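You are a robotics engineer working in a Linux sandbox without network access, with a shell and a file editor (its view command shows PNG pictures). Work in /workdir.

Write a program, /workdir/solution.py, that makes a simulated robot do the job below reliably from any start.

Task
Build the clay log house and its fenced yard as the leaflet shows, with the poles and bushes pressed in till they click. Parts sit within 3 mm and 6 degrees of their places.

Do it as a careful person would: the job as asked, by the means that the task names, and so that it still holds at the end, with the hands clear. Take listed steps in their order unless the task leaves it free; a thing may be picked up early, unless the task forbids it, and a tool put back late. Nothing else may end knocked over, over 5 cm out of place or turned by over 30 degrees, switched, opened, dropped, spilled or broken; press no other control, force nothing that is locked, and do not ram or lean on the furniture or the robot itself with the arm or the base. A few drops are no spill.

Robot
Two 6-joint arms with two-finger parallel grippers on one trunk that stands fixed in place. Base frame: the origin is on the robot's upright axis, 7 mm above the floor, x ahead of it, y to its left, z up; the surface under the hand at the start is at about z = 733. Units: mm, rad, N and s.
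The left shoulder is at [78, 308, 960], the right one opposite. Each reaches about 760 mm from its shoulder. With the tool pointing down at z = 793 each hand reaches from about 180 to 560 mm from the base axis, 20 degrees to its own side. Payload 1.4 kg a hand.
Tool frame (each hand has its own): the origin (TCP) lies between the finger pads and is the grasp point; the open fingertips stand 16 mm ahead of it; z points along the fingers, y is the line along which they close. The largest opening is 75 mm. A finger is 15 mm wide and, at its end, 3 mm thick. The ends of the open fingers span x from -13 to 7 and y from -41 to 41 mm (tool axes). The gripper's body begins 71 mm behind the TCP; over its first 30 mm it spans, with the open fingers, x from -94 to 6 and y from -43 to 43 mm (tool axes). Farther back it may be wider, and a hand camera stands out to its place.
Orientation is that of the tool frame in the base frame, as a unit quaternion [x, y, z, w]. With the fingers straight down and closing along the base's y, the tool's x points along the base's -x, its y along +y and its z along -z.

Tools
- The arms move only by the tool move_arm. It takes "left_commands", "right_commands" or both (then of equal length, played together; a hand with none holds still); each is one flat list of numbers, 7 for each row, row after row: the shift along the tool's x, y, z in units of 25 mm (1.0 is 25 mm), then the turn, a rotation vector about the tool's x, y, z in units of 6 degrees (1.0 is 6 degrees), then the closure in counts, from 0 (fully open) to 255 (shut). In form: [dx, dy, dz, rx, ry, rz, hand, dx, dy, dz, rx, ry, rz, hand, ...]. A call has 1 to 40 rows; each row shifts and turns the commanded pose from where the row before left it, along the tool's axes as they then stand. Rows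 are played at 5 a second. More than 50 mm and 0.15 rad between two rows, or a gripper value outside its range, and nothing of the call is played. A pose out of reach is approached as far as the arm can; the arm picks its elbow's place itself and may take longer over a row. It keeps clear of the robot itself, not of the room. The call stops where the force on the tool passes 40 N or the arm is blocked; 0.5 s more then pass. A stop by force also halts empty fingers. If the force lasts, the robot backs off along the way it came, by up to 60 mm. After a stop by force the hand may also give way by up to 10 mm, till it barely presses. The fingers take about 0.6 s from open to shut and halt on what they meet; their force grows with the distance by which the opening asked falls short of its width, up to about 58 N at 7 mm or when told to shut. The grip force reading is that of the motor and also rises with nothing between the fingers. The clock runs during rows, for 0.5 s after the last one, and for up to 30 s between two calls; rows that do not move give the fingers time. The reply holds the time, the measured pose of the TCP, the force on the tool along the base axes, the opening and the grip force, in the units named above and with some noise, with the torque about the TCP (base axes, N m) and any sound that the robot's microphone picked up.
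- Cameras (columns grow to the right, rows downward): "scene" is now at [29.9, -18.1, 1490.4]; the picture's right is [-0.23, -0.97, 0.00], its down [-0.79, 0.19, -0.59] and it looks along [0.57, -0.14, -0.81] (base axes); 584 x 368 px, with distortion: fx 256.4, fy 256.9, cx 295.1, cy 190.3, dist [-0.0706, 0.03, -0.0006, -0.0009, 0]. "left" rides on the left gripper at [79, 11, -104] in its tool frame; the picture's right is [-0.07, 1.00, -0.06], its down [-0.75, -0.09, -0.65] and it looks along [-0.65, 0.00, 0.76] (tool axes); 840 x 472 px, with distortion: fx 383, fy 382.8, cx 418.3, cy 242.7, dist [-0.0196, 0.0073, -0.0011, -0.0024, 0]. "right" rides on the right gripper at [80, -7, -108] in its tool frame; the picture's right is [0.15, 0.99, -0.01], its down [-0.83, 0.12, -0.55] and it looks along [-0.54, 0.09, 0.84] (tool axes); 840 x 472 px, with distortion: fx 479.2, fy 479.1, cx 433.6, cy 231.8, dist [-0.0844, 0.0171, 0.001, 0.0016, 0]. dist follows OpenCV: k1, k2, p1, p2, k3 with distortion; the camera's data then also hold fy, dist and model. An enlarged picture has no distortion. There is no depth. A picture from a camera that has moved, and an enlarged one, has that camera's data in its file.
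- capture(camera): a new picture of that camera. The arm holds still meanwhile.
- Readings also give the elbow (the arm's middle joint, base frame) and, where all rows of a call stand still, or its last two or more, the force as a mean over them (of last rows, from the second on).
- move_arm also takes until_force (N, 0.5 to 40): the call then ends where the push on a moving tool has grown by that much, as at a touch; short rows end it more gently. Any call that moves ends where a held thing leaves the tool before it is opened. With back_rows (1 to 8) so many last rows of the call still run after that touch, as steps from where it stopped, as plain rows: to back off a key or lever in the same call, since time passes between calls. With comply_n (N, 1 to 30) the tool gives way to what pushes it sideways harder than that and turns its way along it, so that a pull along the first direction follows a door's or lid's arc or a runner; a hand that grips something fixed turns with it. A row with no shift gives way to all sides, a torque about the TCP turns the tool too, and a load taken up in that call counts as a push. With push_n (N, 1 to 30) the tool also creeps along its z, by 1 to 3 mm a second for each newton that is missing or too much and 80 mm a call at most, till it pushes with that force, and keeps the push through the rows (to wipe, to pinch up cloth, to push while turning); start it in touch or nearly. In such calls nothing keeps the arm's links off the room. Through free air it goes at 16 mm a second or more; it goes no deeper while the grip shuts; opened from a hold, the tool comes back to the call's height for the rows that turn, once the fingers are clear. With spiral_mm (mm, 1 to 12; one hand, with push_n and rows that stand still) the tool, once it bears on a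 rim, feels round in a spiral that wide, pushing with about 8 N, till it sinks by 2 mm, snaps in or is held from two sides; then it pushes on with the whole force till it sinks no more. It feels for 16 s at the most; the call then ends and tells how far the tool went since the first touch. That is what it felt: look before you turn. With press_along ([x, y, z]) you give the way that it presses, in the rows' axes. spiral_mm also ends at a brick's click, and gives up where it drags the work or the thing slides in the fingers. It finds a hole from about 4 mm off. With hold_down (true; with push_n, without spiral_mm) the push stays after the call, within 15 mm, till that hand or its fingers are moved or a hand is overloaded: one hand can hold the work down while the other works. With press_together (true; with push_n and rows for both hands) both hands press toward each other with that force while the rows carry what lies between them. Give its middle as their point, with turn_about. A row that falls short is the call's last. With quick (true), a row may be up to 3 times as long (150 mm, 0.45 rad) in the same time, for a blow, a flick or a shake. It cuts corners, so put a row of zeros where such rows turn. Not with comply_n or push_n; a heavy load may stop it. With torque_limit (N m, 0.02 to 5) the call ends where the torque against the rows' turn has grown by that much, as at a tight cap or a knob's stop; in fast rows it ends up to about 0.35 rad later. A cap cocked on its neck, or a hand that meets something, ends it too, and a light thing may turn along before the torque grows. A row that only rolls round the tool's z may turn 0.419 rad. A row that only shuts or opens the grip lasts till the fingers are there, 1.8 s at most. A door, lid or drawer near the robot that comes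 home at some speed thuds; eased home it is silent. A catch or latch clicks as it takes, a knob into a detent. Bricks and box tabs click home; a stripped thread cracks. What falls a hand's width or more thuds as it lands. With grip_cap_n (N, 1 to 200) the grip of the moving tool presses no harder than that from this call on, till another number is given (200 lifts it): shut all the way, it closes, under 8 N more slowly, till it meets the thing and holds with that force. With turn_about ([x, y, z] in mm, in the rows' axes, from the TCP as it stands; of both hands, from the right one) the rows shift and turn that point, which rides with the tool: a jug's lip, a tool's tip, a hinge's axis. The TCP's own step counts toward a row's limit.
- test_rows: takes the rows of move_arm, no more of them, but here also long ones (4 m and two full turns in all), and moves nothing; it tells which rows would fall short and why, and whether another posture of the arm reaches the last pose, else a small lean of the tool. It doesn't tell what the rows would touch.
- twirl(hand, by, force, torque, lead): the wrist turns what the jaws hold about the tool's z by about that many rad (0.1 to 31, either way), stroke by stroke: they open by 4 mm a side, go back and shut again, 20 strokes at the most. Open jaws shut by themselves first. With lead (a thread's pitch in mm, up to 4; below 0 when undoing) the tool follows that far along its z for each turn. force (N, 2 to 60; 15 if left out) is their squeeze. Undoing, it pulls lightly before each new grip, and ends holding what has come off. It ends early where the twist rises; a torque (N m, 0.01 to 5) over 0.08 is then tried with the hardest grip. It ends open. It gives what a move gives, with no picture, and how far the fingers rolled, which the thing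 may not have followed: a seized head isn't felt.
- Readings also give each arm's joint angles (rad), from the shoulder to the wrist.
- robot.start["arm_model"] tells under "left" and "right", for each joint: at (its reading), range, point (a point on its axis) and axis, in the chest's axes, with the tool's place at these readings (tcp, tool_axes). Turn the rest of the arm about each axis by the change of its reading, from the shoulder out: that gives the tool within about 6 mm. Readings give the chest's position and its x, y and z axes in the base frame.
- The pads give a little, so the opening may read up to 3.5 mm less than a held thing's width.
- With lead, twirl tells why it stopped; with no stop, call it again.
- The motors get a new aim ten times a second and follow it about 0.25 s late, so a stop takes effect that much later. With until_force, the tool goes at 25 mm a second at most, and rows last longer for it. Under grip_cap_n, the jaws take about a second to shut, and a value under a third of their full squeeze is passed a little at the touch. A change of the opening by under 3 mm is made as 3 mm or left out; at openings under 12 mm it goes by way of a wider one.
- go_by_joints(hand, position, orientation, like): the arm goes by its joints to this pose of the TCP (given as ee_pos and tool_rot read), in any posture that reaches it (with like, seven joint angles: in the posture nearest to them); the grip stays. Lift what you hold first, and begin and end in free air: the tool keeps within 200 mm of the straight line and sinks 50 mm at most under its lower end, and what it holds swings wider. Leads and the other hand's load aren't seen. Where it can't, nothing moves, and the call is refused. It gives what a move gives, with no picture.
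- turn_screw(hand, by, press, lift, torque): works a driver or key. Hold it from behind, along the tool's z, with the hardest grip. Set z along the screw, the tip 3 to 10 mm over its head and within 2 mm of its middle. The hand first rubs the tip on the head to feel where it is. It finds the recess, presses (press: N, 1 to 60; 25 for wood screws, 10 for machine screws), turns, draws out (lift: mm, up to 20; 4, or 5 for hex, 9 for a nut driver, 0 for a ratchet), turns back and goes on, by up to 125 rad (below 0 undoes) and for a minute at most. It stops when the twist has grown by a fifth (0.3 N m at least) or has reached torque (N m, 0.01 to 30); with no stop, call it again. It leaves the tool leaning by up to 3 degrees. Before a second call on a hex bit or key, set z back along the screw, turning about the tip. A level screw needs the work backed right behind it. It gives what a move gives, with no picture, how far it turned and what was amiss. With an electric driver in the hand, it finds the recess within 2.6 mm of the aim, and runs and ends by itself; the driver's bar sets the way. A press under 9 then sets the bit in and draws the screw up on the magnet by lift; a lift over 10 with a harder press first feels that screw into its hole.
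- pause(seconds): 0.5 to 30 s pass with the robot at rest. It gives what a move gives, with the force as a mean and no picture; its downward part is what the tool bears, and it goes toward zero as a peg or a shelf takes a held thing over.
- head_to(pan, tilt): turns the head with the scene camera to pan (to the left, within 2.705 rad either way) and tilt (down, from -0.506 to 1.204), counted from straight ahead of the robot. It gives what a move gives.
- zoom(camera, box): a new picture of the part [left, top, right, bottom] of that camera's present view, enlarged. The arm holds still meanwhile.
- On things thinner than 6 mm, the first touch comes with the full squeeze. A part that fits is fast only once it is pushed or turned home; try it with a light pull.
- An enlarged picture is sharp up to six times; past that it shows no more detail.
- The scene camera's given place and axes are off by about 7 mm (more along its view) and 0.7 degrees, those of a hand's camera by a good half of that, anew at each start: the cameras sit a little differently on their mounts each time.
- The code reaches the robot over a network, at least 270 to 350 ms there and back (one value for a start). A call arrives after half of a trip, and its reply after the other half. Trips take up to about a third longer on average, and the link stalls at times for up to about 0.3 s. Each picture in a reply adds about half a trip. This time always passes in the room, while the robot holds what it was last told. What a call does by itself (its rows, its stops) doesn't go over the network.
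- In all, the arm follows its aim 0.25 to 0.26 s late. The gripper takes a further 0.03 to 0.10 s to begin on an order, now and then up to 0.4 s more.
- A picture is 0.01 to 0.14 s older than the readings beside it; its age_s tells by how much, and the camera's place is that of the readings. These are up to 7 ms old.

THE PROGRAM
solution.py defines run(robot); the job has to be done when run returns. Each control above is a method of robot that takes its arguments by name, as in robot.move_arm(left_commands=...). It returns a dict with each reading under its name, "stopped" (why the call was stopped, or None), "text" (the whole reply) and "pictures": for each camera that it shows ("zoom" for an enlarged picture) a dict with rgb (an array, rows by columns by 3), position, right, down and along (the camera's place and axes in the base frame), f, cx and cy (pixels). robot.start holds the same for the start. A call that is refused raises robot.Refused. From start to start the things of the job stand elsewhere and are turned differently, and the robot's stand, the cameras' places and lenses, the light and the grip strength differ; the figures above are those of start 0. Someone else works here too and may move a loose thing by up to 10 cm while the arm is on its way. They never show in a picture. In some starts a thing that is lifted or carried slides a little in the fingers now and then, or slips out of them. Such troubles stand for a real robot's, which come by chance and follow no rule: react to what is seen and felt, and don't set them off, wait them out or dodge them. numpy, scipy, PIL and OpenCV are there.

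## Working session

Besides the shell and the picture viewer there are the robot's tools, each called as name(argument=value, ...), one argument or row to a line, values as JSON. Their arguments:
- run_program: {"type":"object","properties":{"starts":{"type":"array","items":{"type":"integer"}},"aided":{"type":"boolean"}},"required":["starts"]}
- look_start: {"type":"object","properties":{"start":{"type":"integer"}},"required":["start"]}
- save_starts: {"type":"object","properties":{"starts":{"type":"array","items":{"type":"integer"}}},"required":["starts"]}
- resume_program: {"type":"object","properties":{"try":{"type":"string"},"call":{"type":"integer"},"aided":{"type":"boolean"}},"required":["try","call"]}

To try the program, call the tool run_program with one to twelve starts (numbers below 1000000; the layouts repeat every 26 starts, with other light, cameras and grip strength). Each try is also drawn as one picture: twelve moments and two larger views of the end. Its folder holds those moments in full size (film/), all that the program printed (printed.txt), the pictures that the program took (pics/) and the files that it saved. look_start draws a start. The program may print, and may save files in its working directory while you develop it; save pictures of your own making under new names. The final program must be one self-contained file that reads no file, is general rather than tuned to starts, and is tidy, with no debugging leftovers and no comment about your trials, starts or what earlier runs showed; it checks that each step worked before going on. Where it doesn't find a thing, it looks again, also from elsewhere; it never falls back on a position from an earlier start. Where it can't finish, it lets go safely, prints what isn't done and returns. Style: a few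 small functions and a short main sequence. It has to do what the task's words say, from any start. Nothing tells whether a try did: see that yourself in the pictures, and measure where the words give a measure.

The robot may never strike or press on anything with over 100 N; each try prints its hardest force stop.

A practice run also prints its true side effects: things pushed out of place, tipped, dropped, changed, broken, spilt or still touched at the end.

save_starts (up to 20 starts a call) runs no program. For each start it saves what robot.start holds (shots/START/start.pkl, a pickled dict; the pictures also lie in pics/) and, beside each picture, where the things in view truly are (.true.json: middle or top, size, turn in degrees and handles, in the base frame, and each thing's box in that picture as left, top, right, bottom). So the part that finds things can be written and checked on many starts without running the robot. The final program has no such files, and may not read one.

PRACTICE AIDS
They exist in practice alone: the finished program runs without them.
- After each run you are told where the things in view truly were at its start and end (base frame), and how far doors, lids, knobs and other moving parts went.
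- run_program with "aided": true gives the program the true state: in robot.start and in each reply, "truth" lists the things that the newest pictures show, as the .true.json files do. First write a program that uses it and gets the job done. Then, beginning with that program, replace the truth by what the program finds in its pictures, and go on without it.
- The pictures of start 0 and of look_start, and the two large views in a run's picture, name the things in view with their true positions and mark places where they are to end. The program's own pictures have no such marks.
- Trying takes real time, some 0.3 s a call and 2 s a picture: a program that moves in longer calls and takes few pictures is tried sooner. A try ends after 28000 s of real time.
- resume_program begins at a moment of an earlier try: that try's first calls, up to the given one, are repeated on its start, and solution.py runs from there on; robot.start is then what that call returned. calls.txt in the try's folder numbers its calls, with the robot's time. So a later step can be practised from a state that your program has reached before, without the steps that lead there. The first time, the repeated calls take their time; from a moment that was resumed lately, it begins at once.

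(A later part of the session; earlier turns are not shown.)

```bash
cd /workdir && cat src/g_plans.py src/h_hands.py
```

```text
# ---------------------------------------------------------------- keeping clear

FACETS = unit(np.array([(x, y, z) for x, y, z in product((-3, 0, 3), (-3, 0, 3), (-4, 0, 4))
                        if 0 < np.count_nonzero((x, y, z)) < 3], float))


@lru_cache(None)
def extents(kind):
    return (np.vstack(pieces_of(kind, np.eye(4))) @ FACETS.T).max(0)


@lru_cache(None)
def hand_balls(opening):
    """Middles and radii of balls that fill the fingers, the gripper's body and the camera."""
    balls = [(-44, 0, -140, 45), (*CAMERA, 30), (35, 0, -125, 25), *product((-62, -26), (-32, 32), [-100], [36])]
    for z, side in product((14.5, 11, 7, 2, -4, -11, -19, -28, -38, -50), (-1, 1)):
        radius, back = np.interp(z, (-60, 16), (12.5, 1.5)), np.interp(z, (-60, -32, 16), (-94, -50, -6))
        balls += [(x, side * (opening / 2 + radius), z, radius) for x in np.linspace(back + radius, 7 - radius, 5)]
    return np.array(balls)


def arm_balls(arm, angles, *openings):
    balls, links = np.vstack([hand_balls(round(opening)) for opening in openings]), arm.links(angles)
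    limbs = np.linspace(links[:-1], links[1:], 5)[1:].reshape(-1, 3)
    return np.vstack([np.c_[apply(arm.forward(angles), balls[:, :3]), balls[:, 3]], np.insert(limbs, 3, 45, 1)])


def hand_pieces(tool, width):
    """The fingers and the gripper's body, for hiding in pictures."""
    finger = np.vstack([block((back, 7), (0, thick), (z,)) for back, thick, z in ((-7, 3, 16), (-50, 17, -32))])
    root = np.vstack([finger[4:], block((-94, 7), (0, 28), (-60, -75))])
    jaws = [(piece + (0, width / 2 + 0.5, 0)) * (1, side, 1) for piece in (finger, root) for side in (-1, 1)]
    return [apply(tool, piece) for piece in (*jaws, block((-94, 6), (-45, 45), (-71, -110)))]


def cut_off(piece, heights):
    """What of a convex piece lies over a plane, given its corners' heights over that."""
    over, under = heights > 0, heights <= 0
    shares = heights[over, None] / (heights[over, None] - heights[under])
    return np.vstack([piece[over], *piece[over, None] + shares[..., None] * (piece[under] - piece[over, None])])


def screens(thing, others, eye):
    """What of the other things may stand between a thing and an eye."""
    corners, eye, found = np.vstack(pieces_of(thing.kind, np.eye(4))), apply(inv(thing.pose), eye), []
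    for piece, axis in product(all_pieces(others), np.vstack([np.eye(3), -np.eye(3)])):
        level = (corners @ axis).max()
        heights = apply(inv(thing.pose), piece) @ axis - level
        if eye @ axis > level and heights.max() > 0:
            found.append(cut_off(piece, heights))
    return found


def gap_between(balls, others):
    return (norm(balls[:, None, :3] - others[:, :3], axis=2) - balls[:, 3:] - others[:, 3]).min(1)


class Obstacles:
    """Things, each wrapped in a few planes; they may be taken to give by some mm."""

    def __init__(self, things, left_out=None, give=0):
        self.planes = np.array([np.c_[FACETS, give - extents(thing.kind)] @ inv(thing.pose)
                                for thing in things if thing is not left_out])

    def gaps(self, points):
        return (self.planes @ np.insert(points, 3, 1, 1).T).max(1).min(0)

    def clearance(self, balls):
        """The least gap to any ball; the large ones have to keep farther off."""
        return (self.gaps(balls[:, :3]) - 1.25 * balls[:, 3]).min()

    def bear(self, part):
        """Whether a part touches something without being sunk in it."""
        return bool(self.gaps(np.vstack(part.pieces)).min() < 7 and (self.gaps(part.points + (0, 0, 4)) < -1).mean() < 0.3)


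# ---------------------------------------------------------------- choosing grips

GRIPS = {  # thickness, height of the fingertips, and their places along the part
    'lower side wall': (11, 18, (0, -15, 15)), 'window wall': (11, 10, (0, -15, 15)), 'gable': (11, 38, (0, -14, 14)),
    'plain end wall': (11, 19, (0, -20, 20)), 'doorway wall': (11, 19, (-21, 21)), 'door': (6, 11, (0,)),
    'short fence': (6.4, 9, (0,)), 'long fence': (6.4, 6, (-11, 11)), 'pole': (12, 36, (0,)), 'dowel': (4, 22, (0,)),
    'beam': (10, 1.5, (0, -10, 10)), 'roof half': (12, 49.5, (0, -10, 10)), 'bush': (22, 12, (0,))}
ALONG, UPWARD = turn('z', 90), turn('x', 90)
PINCHES = {  # more places for the fingers, to lift a part that has fallen over and to pass it on; they close along y
    'lower side wall': [(spot @ UPWARD, 36) for spot in pair(17, 0, 18)],
    'window wall': [(spot @ UPWARD, 27) for spot in pair(17, 0, 13.5)],
    **dict.fromkeys(('plain end wall', 'doorway wall'), [(spot @ UPWARD, 36) for spot in pair(24, 0, 18)]),
    'gable': [(shift(z=31) @ UPWARD, 62), *((spot, 11) for spot in pair(28, 0, 18))],
    'door': [(shift(z=-3) @ ALONG, 20), (shift(z=19) @ ALONG, 20), (shift(z=9) @ UPWARD, 34)],
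    'short fence': [(shift(z=12) @ ALONG, 47), *((spot @ UPWARD, 39) for spot in pair(19, 0, 11.5))],
    'long fence': [(spot @ UPWARD, width) for x, z, width in ((36, 11.5, 39), (12, 15.5, 24)) for spot in pair(x, 0, z)],
    'pole': [(shift(z=z), 12) for z in (9, 26)],
    'beam': [(spot, 10) for spot in pair(28, 0, 5)],
    'roof half': [(spot, width) for side in (-1, 1) for middle in [shift(0, side * 36, 21) @ turn('x', -side * 37)]
                  for spot, width in ((middle @ ALONG, 50), (middle @ UPWARD, 5))],
    'bush': [(BALL_MIDDLE @ turn('z', yaw), 22) for yaw in range(0, 180, 30)]}
ROUND, CLICKING, LYING = ('pole', 'bush', 'dowel'), ('pole', 'bush'), ('beam', 'roof half', 'bush')
PITCHES = (-30, -20, -10, 0, 10, 20, 30, 38, 46, 53)
DOOR_PITCHES = (10, 13, 16)  # at which the fingers fit between the dowels


class Grip:
    """The tool's pose in a part's frame, the width that it holds, and how much less sure it is than the best."""

    def __init__(self, pose, width, cost, spare=16):
        self.pose, self.width, self.opening, self.cost = pose, width, min(width + spare, 75), cost

    @cached_property
    def narrow(self):
        """The same with the fingers opened less, for tight places."""
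        return Grip(self.pose, self.width, self.cost + 5, 6)

    @cached_property
    def headroom(self):
        """How far the fingertips stay above the part's foot."""
        return apply(self.pose, block((-6, 7), (-self.width / 2 - 3, self.width / 2 + 3), [16]))[:, 2].min()


def fingers_at(spot, yaw, pitch, beyond=0):
    """The tool's pose when it comes from above at this yaw and pitch, with the fingertips so far beyond a spot."""
    return spot @ turn('z', yaw) @ turn('y', -pitch) @ DOWN @ shift(z=beyond - 16)


def backed(tool, distance):
    """The pose from which the fingers come to this one: from above if they slide in that way, or else from behind."""
    return shift(z=distance) @ tool if abs(tool[2, 1]) < 0.2 and tool[2, 2] < -0.5 else tool @ shift(z=-distance)


Hold = namedtuple('Hold', 'cost arm grip part pose')  # an arm with a grip on a part that is in this pose


@lru_cache(None)
def grips_for(kind):
    width, height, offsets = GRIPS[kind]
    if kind == 'bush':
        return [Grip(fingers_at(inv(ball_lying()) @ shift(z=height), yaw, pitch, 3.8) @ shift(x=-1.8), width, 0)
                for yaw in range(0, 360, 15) for pitch in PITCHES]
    grips = [Grip(fingers_at(turn('z', yaw) @ shift(offset, 0, height + abs(pitch) / 12), 0, pitch), width, rank)
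             for yaw in range(0, 360, 30 if kind in ROUND else 180)
             for pitch in (DOOR_PITCHES if kind == 'door' else PITCHES) for rank, offset in enumerate(offsets)]
    if kind == 'roof half':
        grips += [Grip(fingers_at(shift(0, y, 42 - 0.75 * abs(y)), yaw, pitch), 50, 8 + abs(y) / 10)
                  for y, yaw, pitch in product((-30, 0, 30), (-90, 90), PITCHES)]
    return grips


@lru_cache(None)
def any_grips(kind):
    """The grips and the pinches, wide and narrow."""
    pinches = [Grip(fingers_at(spot, yaw, pitch, 4.5 - 2.5 * abs(np.sin(np.radians(2 * pitch)))), width, 1)
               for (spot, width), yaw, pitch in product(PINCHES[kind], (0, 180), range(-180, 180, 15))]
    body = np.insert(marks(kind), 3, 2.5, 1)
    grips = grips_for(kind) + [grip for grip in pinches if gap_between(body, finger_balls(grip)).min() > 0]
    return grips + [grip.narrow for grip in grips]


@lru_cache(None)
def finger_balls(grip):
    """The room that a hand takes up on its way to a grip."""
    balls = hand_balls(round(grip.opening))
    return np.vstack([np.c_[apply(grip.pose @ shift(z=-back), balls[:, :3]), balls[:, 3]] for back in (0, 40)])


def turns_of(kind, pose):
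    """The poses that come to the same as this one."""
    return [pose @ turn('z', yaw) for yaw in range(0, 360, 30 if kind in ROUND else 360 if kind == 'roof half' else 180)]


def from_above(tool, leaning=22):
    return tool[2, 2] < -0.5 and abs(tool[2, 1]) < np.sin(np.radians(leaning))


def awkwardness(arm, kind, pose, grip, obstacles, leaning=22):
    """How hard it is to come down to a grip on a part in this pose; infinite where it cannot be done."""
    tool = pose @ grip.pose
    poses, (pitch, lean) = [tool, backed(tool, 50)], np.degrees(np.arcsin(-tool[2, :2].clip(-1, 1)))
    slack = arm.slack(tool) if from_above(tool, leaning) else -1
    cramped = 0
    if kind in CLICKING and pose[2, 2] > 0.99:  # the command for a firm push lies nearer to the trunk
        slack, cramped = min(slack, apply(tool, CAMERA)[0] - 255), max(0, 5 - grip.headroom)
    if slack < 0 or cramped > 2 or arm.slack(poses[1]) < 0:
        return np.inf
    there, before = (arm.inverse(pose) for pose in poses)
    balls = np.vstack([arm_balls(arm, there, grip.width, grip.opening), arm_balls(arm, before, grip.opening)])
    clearance = obstacles.clearance(balls + (0, 0, 4, 0))
    if clearance < 1:
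        return np.inf
    return max(0, 25 - slack) / 5 + max(0, 5 - clearance) + cramped + ((pitch - 8) / 25) ** 2 + abs(lean) / 5


def cheapest_first(options):
    return sorted((option for option in options if option[0] < np.inf), key=lambda option: option[0])


def all_holds(arms, part, grips=grips_for):
    """Every arm with every grip; after repeated setbacks their costs are varied, so that others get their turn."""
    setbacks = max(0, arms[0].scene.setbacks - 1)
    lots = np.random.default_rng(setbacks)
    return [Hold(grip.cost + setbacks * lots.random(), arm, grip, part, part.pose) for arm in arms for grip in grips(part.kind)]


def carried(holds, poses, obstacles, leaning=22):
    """Those of the holds that also work with the part in one of these poses, the easiest first."""
    found = []
    for hold in holds:
        costs = [awkwardness(hold.arm, hold.part.kind, pose, hold.grip, obstacles, leaning) for pose in poses]
        found.append(hold._replace(cost=hold.cost + min(costs), pose=poses[np.argmin(costs)]))
    return cheapest_first(found)


def takings(arms, things, part, grips=grips_for, give=0):
    """The holds by which a part can be lifted from where it is."""
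    obstacles = Obstacles(things, part, give)
    if obstacles.gaps(np.vstack([part.points + (0, 0, height) for height in (16, 30, 45)])).min() < -3:
        return []
    return carried(all_holds(arms, part, grips), [part.pose], obstacles, 22 if part.kind in ROUND else 50)


def moves(arms, things, parts, targets):
    """The ways to take one of the parts to one of the targets, the easiest first."""
    return cheapest_first(chain(*(carried(takings(arms, things, part), targets, Obstacles(things, part))
                                  for part in parts)))


MEETINGS = np.array([shift(x, y, 970) @ turn('z', yaw) @ turn('x', roll)
                     for roll, x, y, yaw in product((0, -35, 35), (430, 340), (0, -130, 130), range(0, 360, 15))])


@lru_cache(None)
def meeting_slacks(arm, grip):
    return np.array([min(arm.slack(tool), arm.slack(backed(tool, 50)), 40) if tool[2, 2] < 0.3 and tool[0, 2] > -0.5 else 0
                     for tool in MEETINGS @ grip.pose])


def meeting(holds, obstacles):
    """A pose of the part in which two hands can have these holds on it at once, or None."""
    def apart(balls):
        return gap_between(*(some * (1, 1, 1, 1.2) for some in balls)).min() > 3

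    if apart(finger_balls(hold.grip) for hold in holds):
        slacks = np.minimum(*(meeting_slacks(hold.arm, hold.grip) for hold in holds))
        for _, pose in best_first(zip(slacks[slacks > 15], MEETINGS[slacks > 15]))[:9:4]:
            balls = [np.vstack([arm_balls(arm, arm.inverse(backed(pose @ grip.pose, back)), opening)
                                for back, opening in ((0, grip.opening), (25, grip.opening), (50, 75))])
                     for _, arm, grip, *_ in holds]
            if apart(balls) and obstacles.clearance(np.vstack(balls)) > 10:
                return pose
    return None


def passings(holds, onward, obstacles):
    """Ways to pass a part from one of the holds to an onward one, the easiest first; that one has the meeting's pose."""
    for hold, other in sorted(product(holds, onward), key=lambda two: two[0].cost + two[1].cost):
        giving = hold._replace(grip=hold.grip.narrow)
        if hold.arm is not other.arm and (pose := meeting((giving, other), obstacles)) is not None:
            yield hold, other._replace(pose=pose)


def way_across(arms, holds, seats, obstacles):
    """The first passing from hand to hand on a way from one of the holds to a seat, or None. A bush is too small."""
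    if not holds or holds[0].part.kind == 'bush':
        return None
    onward = carried(all_holds(arms, holds[0].part), seats, obstacles)
    for passing in passings(holds, onward, obstacles):
        return passing
    between = [hold for hold in all_holds(arms, holds[0].part, any_grips) if hold.grip.cost < 5 and onward]
    return next((two for two in passings(holds[:12], between, obstacles) if any(passings(two[1:], onward, obstacles))), None)


# ---------------------------------------------------------------- choosing places

def footprint(things, ways=((0, 0),), margin=0):
    """The ground that things cover at these shifts and between them."""
    corners = np.vstack(all_pieces(things))[:, :2].astype(np.float32)
    offsets = np.array(ways)[:, None] + margin * FACETS[:, :2]
    return cv2.convexHull((cv2.convexHull(corners) + offsets.reshape(-1, 2)).reshape(-1, 2).astype(np.float32))


def overlap(ground, other):
    return cv2.intersectConvexConvex(ground, other)[0] > 150


def resting_places(scene, part, lanes, attitude=None):
    """Poses, each with a cost, in which a part lies free on the table or the yard rack, outside these lanes."""
    def corners(ground):
        return scene.plan.project(np.insert(ground[:, 0], 2, scene.height, 1)).round().astype(np.int32)

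    free, found = (scene.table > scene.paper).astype(np.uint8), []
    others = [other for other in [scene.lawn, scene.racks[0], *scene.parts] if other is not part]
    for ground in [*lanes, *(footprint([other]) for other in others)]:
        cv2.fillConvexPoly(free, corners(ground), 0)
    cv2.polylines(free, [corners(footprint(scene.racks[1:]))], True, 0, 3)
< truncated lines 295-422 >

    @property
    def hold(self):
        slid = norm(untwist(self.load.pose @ self.grip.pose)) > 7
        return Hold(0, self, self.true_grip if slid else Grip(self.grip.pose, self.grip.width, 0), self.held, None)

    def holding(self, pose):
        """The arm's pose that brings the load to this one."""
        return inv(self.error) @ pose @ inv(self.load.pose)

    def bulk(self):
        """The larger balls that fill the arm."""
        balls = arm_balls(self, self.angles, self.width)
        return balls[balls[:, 3] > 7]

    def room(self, angles, obstacles, others):
        """How far the arm and its load would stay from things and from the other arm."""
        balls = arm_balls(self, angles, self.width)
        apart = gap_between(balls[balls[:, 3] > 7], others).min()
        if self.load:
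            balls = np.vstack([balls, np.insert(apply(self.forward(angles), self.load.points), 3, 0, 1)])
        return min(obstacles.clearance(balls), apart / 2.5 - 5, 4 * self.camera_room(angles) + 10)

    def route(self, goal):
        """The stops on the lowest clear way to a pose, or None."""
        obstacles, others, routes = Obstacles(self.scene.things), self.other.bulk(), []
        out, back = [[end] * int(self.slack(end) > 0) for end in (self.pose, goal) @ shift(z=-70)]
        detours = [], [self.parked], out + back, [*out, self.parked, *back]
        for detour, level in product(detours, self.scene.height + np.array([0, 120, 170, 230, 300, 380])):
            up, over = [[shift(z=level - end[2, 3]) @ end] * int(end[2, 3] < level - 15) for end in (self.pose, goal)]
            stops = [self.inverse(pose) for pose in (self.pose, *up, *detour, *over, goal)]
            stops = np.clip(stops, JOINT_LOW + 0.06, JOINT_HIGH - 0.06)
            path = np.linspace(stops[:-1], stops[1:], 14, axis=1).reshape(-1, 6)
            rooms = np.array([self.room(angles, obstacles, others) for angles in path])
            ends = [rooms[k] - 3 + 60 * norm(path - path[k], axis=1) for k in (0, -1)]
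            lack = max(0, (np.min(ends, 0).clip(max=25) - rooms).max())
            if lack == 0 or rooms.min() > min(0, rooms[0] - 3):
                routes.append((lack + bool(self.load) * max(self.forward(stop)[2, 3] for stop in stops) / 25, stops[1:]))
            if lack == 0:
                break
        return cheapest_first(routes)[0][1] if routes else None

    def travel(self, *goals):
        """Goes to the first of these poses to which there is a way."""
        for goal in goals:
            stops = [] if norm(difference(goal, self.pose)) < 12 else self.route(goal)
            if stops is not None:
                for angles in stops:
                    self.jump(angles)
                return
        raise Stuck(f'the {self.name} arm finds no clear way')

    def park(self):
        self.travel(self.parked)

    def give_way(self):
        if not self.load:
            self.park()

    def viewpoints(self, thing, earlier, stands):
        """Poses from which the camera sees a thing well, and from another side than these earlier cameras."""
        points, middle, options = thing.points, thing.middle, []
        others = np.vstack([self.other.bulk() - (0, 0, depth, 0) for depth in (0, 50)])
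        obstacles, blinds = Obstacles(self.scene.things), Obstacles(self.scene.things, thing)
        fingers = arm_balls(self.other, self.other.angles, self.other.width)
        for (distance, dip), bearing in product(stands, range(-180, 180, 15)):
            pose = self.gazing(middle, distance, bearing, dip)
            if self.slack(pose) > 0 and self.room(self.inverse(pose), obstacles, others) > 25:
                eye = apply(pose, self.mount[:3, 3])
                sights = (points[:, None] + unit(eye - middle) * np.arange(12, distance, 14)[:, None]).reshape(-1, 3)
                gaps = gap_between(np.insert(sights, 3, 3, 1), fingers[fingers[:, 3] > 4])
                free = (np.minimum(blinds.gaps(sights), gaps).reshape(len(points), -1) > 0).all(1)
                alike = np.cos(np.radians([heading(middle - camera[:3, 3]) - bearing for camera in earlier]))
                options.append((5 * free.mean() - (3 + 0.7 * alike) @ alike ** 4 - distance / 200 - dip / 60
                                - 0.3 * norm(self.inverse(pose) - self.angles), pose))
        return [pose for _, pose in best_first(options)[:8]]

    def face(self, thing, earlier, stands):
        """Goes to a good viewpoint, or as near to one as it can."""
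        with suppress(Stuck):
            self.travel(*self.viewpoints(thing, earlier, stands))

    def picture(self, points):
        """A picture that takes in these points."""
        whole = View(None, self.lens, self.pose @ self.mount)
        pixels = whole.project(points).clip(0, 2 * self.lens[:2, 2])
        middle = whole.pose[:3, 3] + 200 * whole.ray((pixels.min(0) + pixels.max(0)) / 2)
        return self.look(middle, (np.ptp(pixels, axis=0) / (3.5, 2) + 1).max() / whole.scale(middle))

    def screened(self, view, thing, left_out=None):
        """The picture with the hands and whatever stands before a thing marked."""
        others = [other for other in self.scene.house[1:] + self.scene.parts if other not in (thing, left_out)]
        view.hide(screens(thing, others + self.scene.fixtures[1:2], view.pose[:3, 3])
                  + hand_pieces(view.pose @ inv(self.mount), self.width)
                  + hand_pieces(self.other.tool, self.other.width))
        return view

    def close_up(self, part, margin=25):
        return self.screened(self.picture(np.vstack(part.points[:, None] + margin * FACETS)), part)

    def lawn_view(self, thing):
        """A picture of a thing over the lawn, with the camera located by the lawn; None if that fails."""
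        lawn = self.scene.lawn
        view = self.picture(np.vstack([*thing.pieces, *lawn.pieces]))
        seen = lawn.seen_in(view)
        DBG(' lawn', self.name, None if seen is None else difference(seen, lawn.pose))
        if seen is None:
            return None
        if norm(difference(seen, lawn.pose)) > 12:
            self.scene.move(lawn, seen)
            raise Lost('the lawn has moved')
        self.error = lawn.pose @ inv(seen)
        view.pose = self.error @ view.pose
        return view

    def examine(self, part, grip):
        """Finds a part's exact pose from two sides, and stays before it."""
        least = 0.2 if part.kind in ('roof half', 'bush') or part is self.scene.latest else 0.36
        before, self.scene.latest = backed(part.pose @ grip.pose, 50), part
        self.other.give_way()
        self.face(part, [before @ self.mount], HIGH_VIEWS)
        views = [self.close_up(part)]
        self.travel(before)
        views.append(self.close_up(part))
        spread = np.sqrt(np.square([(6, 6, 2.5), (4, 4, 5)]) @ part.pose[:3, :3] ** 2).ravel()
        score, found = located(views, part, spread, self.scene.support(part.middle))
        if score < least * 0.93 ** self.scene.setbacks or self.scene.has_built(found):
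            raise Lost(f'the {part.kind} is not where it was')
        part.pose = knob_up(face_on(views, found.pose), found.pose) if part.kind == 'door' else found.pose

    def seek(self, part):
        """Looks for a part that may have come to lie in any way, under or near its last place; tells if it is found."""
        drop, obstacles = part.middle[2] - self.scene.support(part.middle), Obstacles(self.scene.things, part)
        fallen, views = Thing(part.kind, shift(z=min(20 - drop, 0)) @ part.pose), []
        straight = [shift(z=-depth) @ part.pose for depth in np.arange(0, drop + 1, 20)]
        self.other.give_way()
        for _ in range(3):
            self.face(fallen, [view.pose for view in views], HIGH_VIEWS[3:])
            views.append(self.scene.balanced(self.close_up(fallen, 80)))
            options = [(0, None)]
            for view in views:
                view.hide(all_pieces(thing for thing in self.scene.house[1:] + self.scene.parts if thing is not part))
            for pose in either_way(part.kind, straight + tumbled(views[-2:], fallen)) if views[1:] else []:
                guess = Thing(part.kind, pose)
                score, found = located([self.screened(view, guess, part) for view in views[-2:]], guess, (5, 5, 5, 8, 8, 8), 0)
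                level = abs(found.pose[2, :3]).max() > 0.98
                options += [(score * (1 + 0.12 * level), found)] * obstacles.bear(found)
            score, found = best_first(options)[0]
            if views[1:]: SOUGHT(self, views[-2:], part, fallen, score, found)
            if score > 0.28:
                part.pose = levelled(found)
                return True
        return False

    def lower(self, tool, opening):
        """Brings the fingers to a pose."""
        self.other.give_way()
        self.travel(backed(tool, 50))
        self.opening = opening
        self.slide(backed(tool, 28), 8)
        self.settle(backed(tool, 28), (2, 2, 2 - 4 * min(tool[2, 2], 0), 2, 2, 2))
        self.slide(tool, 10)
        self.settle(tool, 1.5)

    def lift(self, goal):
        """Draws straight back to a pose, as far as the arm reaches."""
        with suppress(Stuck):
            self.slide(goal, 10)

    def grasp(self, thing, grip):
        self.lower(thing.pose @ grip.pose, grip.opening)
        self.set_jaws(0)
        DBG('gripped', difference(self.pose, thing.pose @ grip.pose), self.width)
        if not -3 < self.width - grip.width < 3:
            thing.misses += self.width < 2
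            raise Lost(f'the fingers miss the {thing.kind}')

    def take(self, part, grip, giver=None):
        self.grasp(part, grip)
        slip = untwist(inv(self.pose) @ part.pose @ grip.pose) * (1, 0, 1, 0, 1, 0)
        self.load, self.grip, self.error = Thing(part.kind, twist(slip) @ inv(grip.pose)), grip, np.eye(4)
        self.scene.parts.remove(part)
        if giver:
            giver.let_go()
            giver.park()
        else:
            self.lift(shift(z=60) @ self.pose)

    def lay_down(self, pose):
        self.error = np.eye(4)
        self.travel(self.holding(shift(z=50) @ pose))
        self.slide(self.holding(shift(z=10) @ pose), 10)
        self.settle(self.holding(shift(z=8) @ pose), (3, 3, 4, 2, 2, 3))
        self.slide(self.holding(pose), 4, (0, 0, -3))
        self.scene.latest = self.held
        self.scene.parts.append(self.scene.latest)
        self.let_go()

    def let_go(self):
        self.load = None
        self.set_jaws(self.width + 14)
        self.lift(backed(self.pose, 50))
        self.set_jaws(75)


def levelled(part):
    """A part's pose; a round one that lies on its side is turned about its axis till its y is level."""
    return part.pose @ turn('z', heading(-part.pose[2]) if part.kind in ROUND and part.pose[2, 2] < 0.95 else 0)


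def crossing(sights, pose, middle, spread):
    """Where the middle of a part is, near a pose, by its poses in several views."""
    weight, pull = np.diag(1 / np.square(spread)), np.zeros(3)
    for view, sight in sights:
        ray = unit(apply(sight, middle) - view.pose[:3, 3]) @ pose[:3, :3]
        across = np.eye(3) - np.outer(ray, ray)
        weight, pull = weight + across, pull + across @ (apply(inv(pose) @ sight, middle) - middle)
    return shift(*apply(pose, middle + np.linalg.solve(weight, pull)) - apply(sight, middle)) @ sight


def tumbled(views, part):
    """Likely poses of a part that lies in any way, some way off."""
    kind, middle, options = part.kind, marks(part.kind).mean(0), []
    if kind == 'bush':
        spots = [view.ground(view.pose[:3, 3] + view.ray(heart), part.middle[2]) for view in views
                 for heart in rose_hearts(view, part.middle, 150) if not sample(view.cover, [heart])]
        return distinct([((norm(spots - spot, axis=1) < 18).sum(), shift(*spot) @ inv(BALL_MIDDLE)) for spot in spots], 6)
    rolls = [0] if kind in ('pole', 'beam') else range(0, 360 if kind == 'roof half' else 181, 18)
    rests = attitudes(kind, FALLEN[kind], 5) + attitudes(kind, product(range(-90, 91, 18), rolls), 10)
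    poses = [shift(*part.middle - apply(rest, middle)) @ rest for rest in rests]
    for found in zip(*(sweep(view, kind, poses, 90, 2.5) for view in views)):
        scores, sights = zip(*found)
        pose = crossing(zip(views, sights), sights[0], middle, (40, 40, 40))
        misses = [norm(view.project(apply(pose, middle)) - view.project(apply(sight, middle))) / view.scale(part.middle)
                  for view, sight in zip(views, sights)]
        options.append((np.mean(scores) / (1 + (max(misses) / 8) ** 2), pose))
    return distinct(options, 12)


def located(views, part, spread, floor):
    """A part's pose from close pictures, with its score; it is known to about this spread along its own axes."""
    if part.kind != 'bush':
        return by_outline(views, part, spread, floor)
    sights = [bush_in(view, part.pose, spread[0]) for view in views]
    score, pose = best_first((min(2 * score, 0.6), pose) for score, pose in reversed(sights))[0]
    LOCATED(views, part, spread, floor, Thing('bush', pose), score, sights)
    return (score, Thing('bush', pose)) if score or len(views) == 1 else upturned_bush(views, (pose @ BALL_MIDDLE)[:3, 3])


def upturned_bush(views, middle):
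    """A bush near a point that shows its peg and but few of its roses, with its score."""
    rests = [shift(*middle - (0, 0, 12)) @ turn('z', yaw) @ ball_lying(tilt)
             for yaw in range(0, 360, 15) for tilt in range(85, 180, 13)]
    scores = np.sum([[score for score, _ in sweep(view, 'upturned bush', rests, 16, 1)] for view in views], 0)
    score, found = by_outline(views, Thing('upturned bush', rests[scores.argmax()]), (6, 6, 6, 8, 8, 1), 0)
    hearts = sum(len(rose_hearts(view, found.middle, 15)) for view in views)
    return min(score, 0.35) * (hearts > 1), Thing('bush', found.pose)


def by_outline(views, part, spread, floor):
    middle, spread = shift(*marks(part.kind).mean(0)), np.array(spread)
    foot = min(floor + 1 - part.pose[2, 3], middle[2, 3]) if part.pose[2, 2] > 0.9 else WHOLE
    axis = np.eye(6)[3 + spread[3:].argmax()] * spread
    turned = [part.pose @ middle @ twist(share * axis) @ inv(middle) for share in np.linspace(-2, 2, 7)]
    sights = [search(view, part.kind, turned, 16, 1, foot)[0][1] for view in views]
    guesses = [part.pose] + [crossing(chosen, part.pose, middle[:3, 3], spread[:3])
                             for chosen in [*zip(zip(views, sights)), zip(views, sights)]]
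    options = [rated(views, part.kind, guess, spread / 2, foot, 0.3) for guess in guesses]
    odd = [norm(untwist(inv(part.pose) @ found.pose) / spread) for _, found in options]
    score, found = best_first((score / (1 + (off / 8) ** 2), found) for (score, found), off in zip(options, odd))[0]
    LOCATED(views, part, spread, floor, found, score, options)
    return score, found
```

```bash
cd /workdir && cat src/f_survey.py src/j_boards.py
```

```text
# ---------------------------------------------------------------- what lies on the table

def colour_doubt(view, thing, foot):
    """How far the colours within a thing's outline are from what they should be."""
    def area(pieces):
        return view.mask([apply(thing.pose, np.maximum(piece, (-np.inf, -np.inf, foot))) for piece in pieces])

    covered, doubts = view.cover.copy(), []
    for stuff, pieces in reversed(SHAPES[thing.kind].items()):
        colours = view.colours[cv2.erode(area(pieces), np.ones((3, 3))) > covered]
        covered |= area(pieces)
        if len(colours) < 60 * view.scale(thing.pose[:3, 3]) ** 2:
            continue
        tone, (greenest, reddest) = np.median(colours, 0), np.percentile(colours[:, 0], (3, 97))
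        beside = TONES[stuff][0] if view.grass is None else (tone - view.grass)[::2]
        doubts.append(norm(beside - np.clip(beside, *TONES[stuff])))
        if stuff == 'roses' or thing.kind == 'window wall':
            doubts.append(max(0, 0.6 - (reddest - greenest)))
        elif stuff == 'clay':
            doubts.append(max(0, (norm(colours - tone, axis=1) > 0.25).mean() - 0.08, tone[0] - greenest - 0.45))
        if thing.kind == 'doorway wall':
            gap = view.colours[area(logs(-11, 11, 0, 1, 2)) > cv2.dilate(covered, np.ones((3, 3)))]
            doubts.append(0.5 * max(0, (norm(gap - tone, axis=1) < 0.2).sum() / (len(gap) + 10) - 0.4))
    return sum(doubts or [0.3])


def verge_doubt(views, pose):
    """How far a roof half lacks the moss on its ridge and on the verge at its x, where that should show best."""
    def redness(view, pieces):
        values = view.colours[view.mask([apply(pose, piece) for piece in pieces]) > view.cover][:, 0]
        return values.mean() if len(values) else np.nan

    (ridge, *verges), contrasts = roof_moss(), [-1]
    for view in views:
        eye = unit(apply(inv(pose), view.pose[:3, 3]))
        shown = [verge for verge in verges if eye @ (0, 0.6 * np.sign(verge[0, 1]), 0.8) > 0.25]
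        bare, mossy = ([verge * (-1, 1, 1) for verge in shown], shown) if shown else (roof_slopes(), [ridge])
        contrasts.append(redness(view, bare) - redness(view, mossy))
    return max(0, 0.1 - np.nanmax(contrasts))


def face_on(views, pose):
    return max(views, key=lambda view: abs(unit(apply(inv(pose), view.pose[:3, 3]))[1]))


def knob_up(view, pose):
    """A door's pose, turned end for end if its yellow knob shows below its middle."""
    def shine(pose):
        face = 3 * np.sign(apply(inv(pose), view.pose[:3, 3])[1])
        _, green, blue = view.rgb[view.mask([apply(pose, block((-4, 4), [face], (11, 17)))]) > view.cover].T + 10.0
        return np.percentile(green - blue, 97) / np.median(green) if len(green) > 20 else 0

    turned = pose @ shift(z=18) @ turn('y', 180)
    return turned if shine(turned) > max(shine(pose) + 0.3, 0.9) else pose


def rated(views, kind, guess, spread, foot=WHOLE, trust=0):
    """How well a part suits the pictures near a guess, and the part as fitted; in wrong colours it keeps the share trust."""
    score, pose = fit(views, kind, guess, spread, foot)
    thing = Thing(kind, pose)
    doubt = colour_doubt(face_on(views, pose), thing, foot) + (verge_doubt(views, pose) if kind == 'roof half' else 0)
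    return score * (trust + (1 - trust) / (1 + (doubt / 0.15) ** 2)), thing


def table_colour(plan):
    """The colour round the boards, and how far each pixel is from them."""
    away = cv2.distanceTransform(1 - plan.cover, cv2.DIST_L2, 3)
    return np.median(plan.colours[abs(away - 40) < 30], 0), away


def paper_and_cloth(plan):
    """Marks what is as white as the leaflet, or blue, with the print between."""
    far, hues = plan.rgb[:230, 400:1200, 2], plan.colours[..., :2]
    white = np.median(hues[:230, 400:1200][far >= np.percentile(far, 85)], 0)
    tints, wood = hues - white, table_colour(plan)[0][:2] - white
    pale = (tints[..., 0] < 0.06) & (tints[..., 1] > -0.1) & (tints @ wood < 0.4 * wood @ wood) & (plan.cover == 0)
    pale = cv2.morphologyEx(pale.astype(np.uint8), cv2.MORPH_OPEN, np.ones((7, 7)))
    return cv2.dilate(cv2.morphologyEx(pale, cv2.MORPH_CLOSE, np.ones((81, 81))), np.ones((9, 9)))


def table_top(plan):
    """Marks the table, as far as it has the colour that it has round the boards."""
    wood, away = table_colour(plan)
    alike = (norm(blur(plan.colours, 3) - wood, axis=2) < 0.09) & (away < 280)
    alike = cv2.morphologyEx(alike.astype(np.uint8), cv2.MORPH_OPEN, np.ones((15, 15))) | (away < 30)
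    labels = cv2.connectedComponents(alike)[1]
    corners = cv2.convexHull(np.argwhere(labels == np.median(labels[away == 0]))[:, ::-1].astype(np.int32))
    return cv2.fillConvexPoly(np.zeros_like(plan.cover), corners, 1)


def find_room_wall(plan, height):
    """The wall that rises at the table's left edge."""
    ahead, across = np.mgrid[-200:200:8, 370:800:2]
    best = (0.04, 800, 0)
    for slope in np.arange(-0.4, 0.4, 0.008):
        points = np.dstack([500 + ahead, np.minimum(across + slope * ahead, 795), np.full(ahead.shape, height)])
        strips = sample(plan.colours, plan.project(points))
        steps = np.percentile(norm(strips[:, 3:] - strips[:, :-3], axis=2), 20, axis=0)
        best = max(best, (steps.max(), across[0, steps.argmax() + 1], slope))
    return Thing('room wall', shift(500, best[1], height) @ turn('z', heading((1, best[2]))))


def find_rack(plan, kind, height):
    turns = range(0, 180 if kind == 'wall rack' else 360, 2)
    rough = search(plan, kind, [shift(480, 0, height) @ turn('z', yaw) for yaw in turns], 700, 3)[0][1]
    poses = [rough @ turn('z', flip + yaw / 2) for flip in (0, 180) for yaw in range(-4, 5)]
    return Thing(kind, search(plan, kind, poses, 8)[0][1])


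def rims(plan, racks):
    """Marks the edges of the racks and of the slots, which look like those of a part."""
    areas = [plan.mask([piece]) for piece in racks[0].pieces + racks[1].pieces[:1]]
    return np.max([cv2.morphologyEx(area, cv2.MORPH_GRADIENT, np.ones((6, 6))) for area in areas], 0)


def rack_near(view, rack):
    """A rack's pose, not far from where it is thought to be, or None."""
    score, pose = search(view, rack.kind, [rack.pose @ turn('z', yaw / 2) for yaw in range(-50, 51)], 50)[0]
    DBG(' rack', score, difference(pose, rack.pose))
    return pose if score > 0.3 else None


def seated(plan, kind, seat, foot):
    """How well a part of this kind fills a seat in a rack, and that part. A wall may slide along its slot and lean."""
    def astray(pose):
        return abs((inv(seat) @ pose)[1, 3]) / 50

    play, spread = (16, (4, 1, 0.5, 4, 0.5, 1)) if kind in WALLS else (2, (1, 1, 0.5, 1, 1, 1))
    sights = sweep(plan, kind, [seat @ turn('x', spread[3] * lean) for lean in range(-4, 5)], play, 1.5, foot)
    score, part = rated([plan], kind, max(sights, key=lambda sight: sight[0] - astray(sight[1]))[1], spread, foot)
    return score * (1 - astray(part.pose)), part


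def find_seated(plan, racks, wanted, least):
    """Those of the wanted parts that stand in the racks, with at least this score."""
    options, found = [seated(plan, kind, rack.pose @ seat, RACK_TOP + 1 - seat[2, 3])
                      for rack in racks for kinds, seat in SEATS[rack.kind] for kind in set(kinds) & set(wanted)], []
    for score, part in best_first(options):
        free = all(norm(part.pose[:3, 3] - other.pose[:3, 3]) > 35 for other in found)
        if score > least and free and [other.kind for other in found].count(part.kind) < wanted.count(part.kind):
            found.append(part)
            DBG(' seated', part.kind, score, np.degrees(np.arccos(min(1, part.pose[2, 2]))))
    return found


def distinct(options, count):
    """The poses of the best few options that are unlike one another."""
    kept = []
    for _, pose in best_first(options):
        if len(kept) < count and all(norm(difference(pose, other)) > 22 for other in kept):
            kept.append(pose)
    return kept


def either_way(kind, poses):
    """The poses; for a roof half, whose outline hardly tells, also turned round."""
    return [pose @ turn('z', yaw) for pose in poses for yaw in ((0, 180) if kind == 'roof half' else (0,))]


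def find_loose(plan, kind, rests, height):
    """The likeliest place where a part of this kind lies about in one of these poses, with its score."""
    found = []
    for x, y in product(range(250, 740, 160), range(-560, 700, 160)):
        found += search(plan, kind, [shift(x, y, height + 6) @ rest for rest in rests], 85, 2)[:2]
    return best_first(rated([plan], kind, pose, (5, 5, 6, 4, 4, 5)) for pose in either_way(kind, distinct(found, 10)))[0]


class Scene:
    """What is known of the table: the lawn with what is built on it, the racks and the parts that still wait."""

    def __init__(self, head, hands, lawn):
        self.head, self.hands, self.lawn = head, hands, lawn
        self.height = lawn.pose[2, 3] - LAWN_THICKNESS
        self.built, self.racks, self.parts, self.table = [], [], [], 0
        self.latest, self.phantoms = None, []  # the part last dealt with; finds that a closer look has disproved
        self.setbacks, self.margin = 0, 15  # in the present step; by how many mm things should lie within reach
        self.fixtures = [Thing('table', shift(z=self.height)), Thing('trunk', np.eye(4)), Thing('neck', np.eye(4))]

    @property
    def house(self):
        dowels = [('dowel', shift(*foot)) for foot in DOWELS]
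        return [self.lawn] + [Thing(kind, self.lawn.pose @ place) for kind, place in dowels + self.built]

    @property
    def things(self):
        return self.fixtures + self.house + self.racks + self.parts

    @property
    def missing(self):
        known = [kind for kind, _ in self.built] + [part.kind for part in self.parts]
        known += [hand.load.kind for hand in self.hands if hand.load]
        return list((Counter(KIT) - Counter(known)).elements())

    def support(self, points, inset=0):
        """The height of the table or the board under each point; a board counts from so many mm within its edge."""
        rises = [thickness * (abs(apply(inv(board.pose), points))[..., :2] + inset < HALVES[board.kind]).all(-1)
                 for board, thickness in zip([self.lawn, *self.racks], (LAWN_THICKNESS, RACK_TOP, RACK_TOP))]
        return self.height + np.max(rises, 0)

    def paper_in(self, ground):
        """How many square mm of paper or cloth lie on a piece of ground."""
        return cv2.countNonZero(self.plan.mask([np.insert(ground[:, 0], 2, self.height, 1)]) & self.paper)

    def riders(self, board):
        return [part for part in self.parts if (abs(apply(inv(board.pose), part.middle))[:2] < HALVES[board.kind]).all()]

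    def move(self, board, pose):
        """Notes that a board has gone to another place, with what is on it."""
        change = shift(z=(board.pose - pose)[2, 3]) @ upright(pose) @ inv(board.pose)
        for thing in [*self.riders(board), board]:
            thing.pose = change @ thing.pose

    def track(self, board):
        """Looks where a board is now."""
        for times in (4.5, 3):
            view = self.head.look(board.pose[:3, 3], times)
            view.hide(all_pieces(self.house + self.fixtures[1:2]))
            seen = board.seen_in(view) if board is self.lawn else rack_near(view, board)
            if seen is not None:
                return self.move(board, seen)
        raise Lost(f'the {board.kind} is not in sight')

    def survey(self, kept=()):
        """Finds the boards anew, and the parts except these."""
        self.track(self.lawn)
        self.racks, self.parts = [], list(kept)
        self.read(self.head.plan(self.height))
        SURVEYED(self)

    def read(self, plan):
        self.fixtures[3:] = self.fixtures[3:] or [find_room_wall(plan, self.height)]
        for kind in SEATS:
            plan.hide(all_pieces(self.house + self.racks))
            self.racks.append(find_rack(plan, kind, self.height))
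        plan.hide(all_pieces(self.house + self.racks))
        self.plan, self.paper = plan, paper_and_cloth(plan)
        self.table = self.table | table_top(plan)
        plan.grass = np.median(plan.colours[plan.mask(self.lawn.pieces) > plan.mask(all_pieces(self.house[1:]))], 0)
        self.gather(plan, ['roof half'], self.paper, False)
        self.parts += find_seated(plan, self.racks, self.missing, 0.25)
        self.gather(plan, STANDING, self.paper, False)
        self.gather(plan, FALLEN, self.paper, True)
        self.parts += find_seated(plan, self.racks, self.missing, 0.08)

    def balanced(self, view):
        """The picture with the lawn's colour, which is carried over from the plan by what both show."""
        points = np.array(list(product(range(200, 750, 6), range(-700, 700, 6), [self.height])))
        own, model = [sample(some.colours, some.project(points)) for some in (view, self.plan)]
        view.grass = self.plan.grass + np.median((own - model)[sample(view.rgb, view.project(points)).any(1)], 0)
        return view

    def gather(self, plan, kinds, ignored, fallen):
        """Looks for the missing parts of these kinds anywhere in a plan, standing or fallen over."""
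        for kind in kinds:
            rests = attitudes(kind, FALLEN[kind], 6) if fallen else [turn('z', yaw) for yaw in STANDING[kind]]
            while True:
                plan.hide(all_pieces(self.house[fallen:] + self.parts + self.phantoms + self.fixtures[1:2]))
                plan.cover |= ignored | rims(plan, self.racks)
                if kind not in self.missing:
                    break
                score, part = find_loose(plan, kind, rests, self.height)
                DBG(' loose', kind, fallen, score, part.middle)
                if score < (0.5 if kind in WALLS and not fallen else 0.17):
                    break
                if kind == 'bush':
                    part.pose = shift(*(part.pose @ BALL_MIDDLE)[:3, 3] - (0, 0, 12)) @ ball_lying()
                self.bed(plan, part)
                (self.phantoms if self.has_built(part) else self.parts).append(part)

    def bed(self, plan, part):
        """Moves a part along the line of sight onto the table, and then onto any board that is in its way there."""
        for inset in (np.inf, 4):
            points = np.vstack(part.pieces)
            rise = (self.support(points, inset) - points[:, 2]).max()
            part.pose[:3, 3] = plan.ground(part.pose[:3, 3], part.pose[2, 3] + rise)

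    def has_built(self, part):
        """Whether a find is but a part that is in its place already."""
        return any(thing.kind == part.kind and norm(thing.middle - part.middle) < 17 for thing in self.house)



# ---------------------------------------------------------------- bringing things within reach

HANDLES = {  # what a board may be dragged by, and by how many mm off its middle the grip keeps it from turning
    'dowel': 12, 'pole': 12, 'short fence': 25, 'long fence': 25, **dict.fromkeys(('door', *WALLS), 70)}


def fetch(choose):
    """Takes a part by the hold that is chosen, and chosen again after a close look at it."""
    examined = []
    while True:
        hold = choose()
        if (hold.arm, hold.part) in examined:
            hold.arm.take(hold.part, hold.grip)
            return hold
        hold.arm.examine(hold.part, hold.grip)
        hold.part.pose = levelled(hold.part)
        examined.append((hold.arm, hold.part))


def way_aside(scene, hands, part, lanes, ghosts=()):
    """The easiest way to lay a part down outside these lanes, and clear of things that are yet to come, or None."""
    holds = takings(hands, scene.things, part)
    return holds and way_to_rest(holds, resting_places(scene, part, lanes), Obstacles([*scene.things, *ghosts], part))


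def on_table(scene, part):
    """Whether a part rests on the table, if only with one end."""
    feet = part.points[marks(part.kind)[:, 2] < 5]
    borne = feet[scene.support(feet) > scene.height, :2].astype(np.float32)
    if len(borne) in (0, len(feet)):
        return len(borne) == 0
    return cv2.pointPolygonTest(cv2.convexHull(borne), part.middle[:2], True) < -2 - 6 * (part.kind == 'bush')


def clear_lanes(scene, hands, shifts):
    """Takes away what lies in the way of the boards, or only half on one."""
    def choose():
        hold = way_aside(scene, hands, part, lanes, ghosts)
        if not hold:
            raise Stuck(f'the {part.kind} cannot be laid aside')
        return hold

    lanes = [footprint([board], [10 * unit(way), way], 25 if board is scene.lawn else 12) for board, way in shifts]
    ghosts = [Thing(thing.kind, shift(*way) @ thing.pose) for board, way in shifts for thing in scene.riders(board)]
    for part in list(scene.parts):
        if on_table(scene, part) and overlap(lanes[0], footprint([part])):
            DBG('===== aside', part.kind)
            try:
                hold = fetch(choose)
                hold.arm.lay_down(hold.pose)
            except Stuck as stuck:
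                print(stuck)


def best_pull(scene, hands, board, way):
    """The hold by which a board is dragged farthest on its way without turning much, and that stretch of the way."""
    things, options, radius = scene.things, [], norm(HALVES[board.kind]) / 1.8
    askew = (difference(scene.homes[board.kind], board.pose)[5] + 90) % 180 - 90
    for handle in things:
        inside = (abs(apply(inv(board.pose), handle.pose[:3, 3])) < (*HALVES[board.kind], RACK_TOP + 3)).all()
        if inside and handle.kind in HANDLES and handle.pose[2, 2] > 0.98:
            lever = np.cross(handle.pose[:3, 3] - board.pose[:3, 3], (*unit(way), 0))[2]
            rate = np.degrees(np.copysign(max(abs(lever) - HANDLES[handle.kind], 1), lever) / (radius ** 2 + lever ** 2))
            stretch = unit(way) * np.clip((askew + 13 * np.sign(rate)) / rate, 0, norm(way))
            holds = carried(all_holds(hands, handle), [handle.pose], Obstacles(things, handle))
            holds = carried(holds, [shift(*stretch) @ handle.pose], Obstacles(scene.fixtures)) * int(norm(stretch) > 12)
            options += [(norm(stretch) - 2 * hold.cost - abs(askew - rate * norm(stretch)), hold, stretch) for hold in holds]
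    if not options:
        raise Stuck(f'the {board.kind} cannot be dragged')
    return best_first(options)[0][1:]


def shove(hand, board, way):
    """Moves a board with the fingers that are on it, then looks where it has got to."""
    start = hand.pose
    hand.haul(way, 11 if board.kind == 'lawn' else 4)
    DBG('hauled', way, difference(hand.pose, start), hand.reply[hand.name + '_wrist_force'])
    hand.scene.move(board, shift(*(hand.pose - start)[:2, 3]) @ board.pose)
    hand.let_go()
    hand.park()
    hand.scene.track(board)


def drag(scene, hands, board, way):
    (_, hand, grip, handle, _), stretch = best_pull(scene, hands, board, way)
    DBG('===== drag', board.kind, way, hand.name, handle.kind, stretch)
    if board is scene.lawn:
        hand.other.give_way()
        hand.travel(backed(handle.pose @ grip.pose, 50))
        if not hand.lawn_view(handle) and not scene.setbacks:
            raise Lost('the lawn is not where it was')
    else:
        hand.examine(handle, grip)
    hand.grasp(handle, grip)
    shove(hand, board, stretch)


def bring_near(scene, hands):
    """Drags the lawn and the racks till the arms reach all that they have to."""
    for count in range(12):
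        shifts = arrangement(scene, hands)
        DBG('arrangement', [(board.kind, way.round()) for board, way in shifts])
        if not shifts:
            break
        free = [hand for hand in hands if not hand.load]
        clear_lanes(scene, free, shifts)
        drag(scene, free, *shifts[0])
    if count:
        scene.survey()


def pushes_home(scene, hands, board):
    """Ways in which shut fingers may push a board by an edge toward where it lay: cost, hand, its pose, board, way."""
    miss, others = untwist(inv(board.pose) @ scene.homes[board.kind]), {scene.lawn, *scene.racks} - {board}
    paper = sum(scene.paper_in(footprint([Thing(board.kind, pose)])) for pose in (board.pose, scene.homes[board.kind]))
    beside = Obstacles(scene.things, board)
    beyond = Obstacles(scene.fixtures + scene.racks) if board is scene.lawn else beside
    for (axis, half), share in product(zip(np.eye(3), HALVES[board.kind]), (1, 0.7, 0.4)):
        way, inward = share * board.pose[:2, :3] @ (axis * miss[:3]).clip(-150, 150), axis * np.sign(miss[:3])
        lane = footprint([board], [way / 2, way + 12 * unit(way)])
        swept = max(0, scene.paper_in(footprint([board], [(0, 0), way])) - paper)
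        if norm(way) > 14 and swept < 500 * (1 + scene.setbacks) and not any(overlap(lane, footprint([other])) for other in others):
            aside = np.clip(((miss[5] + 90) % 180 - 90) * 100 / (norm(way) + 30), -half / 3, half / 3)
            spot = shift(*-inward * (half + 16)) @ turn('z', heading(inward)) @ shift(0, -aside, scene.height + 4 - board.pose[2, 3])
            holds = [Hold(swept / 20 - norm(way), hand, Grip(fingers_at(spot, yaw, pitch), 0, 0, 0), board, None)
                     for hand, yaw, pitch in product(hands, (-135, -90, 90, 135, 180), PITCHES)]
            for gone, obstacles in ((0 * way, Obstacles(scene.things)), (14 * unit(way), beside), (way, beyond)):
                holds = carried(holds, [shift(*gone) @ board.pose], obstacles)
            for hold in holds:
                yield hold.cost, hold.arm, board.pose @ hold.grip.pose, board, way + 10 * unit(way)


def put_racks_back(scene, hands):
    """Pushes the racks to where they lay; the lawn is moved back only while it is in their way."""
    for _ in range(20):
        astray = [rack for rack in scene.racks if norm((scene.homes[rack.kind] - rack.pose)[:2, 3]) > 32]
        DBG('===== back', [(rack.kind, difference(scene.homes[rack.kind], rack.pose).round()) for rack in astray])
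        if not astray:
            return
        pushes = (cheapest_first(chain(*(pushes_home(scene, hands, rack) for rack in astray)))
                  or cheapest_first(pushes_home(scene, hands, scene.lawn)))
        if pushes:
            _, hand, tool, board, way = pushes[0]
            DBG('===== push', board.kind, way)
            hand.lower(tool, 0)
            shove(hand, board, way)
        else:
            drag(scene, hands, scene.lawn, 50 * unit((scene.homes['lawn'] - scene.lawn.pose)[:2, 3]))
    raise Stuck('the racks are not back in their places')
```

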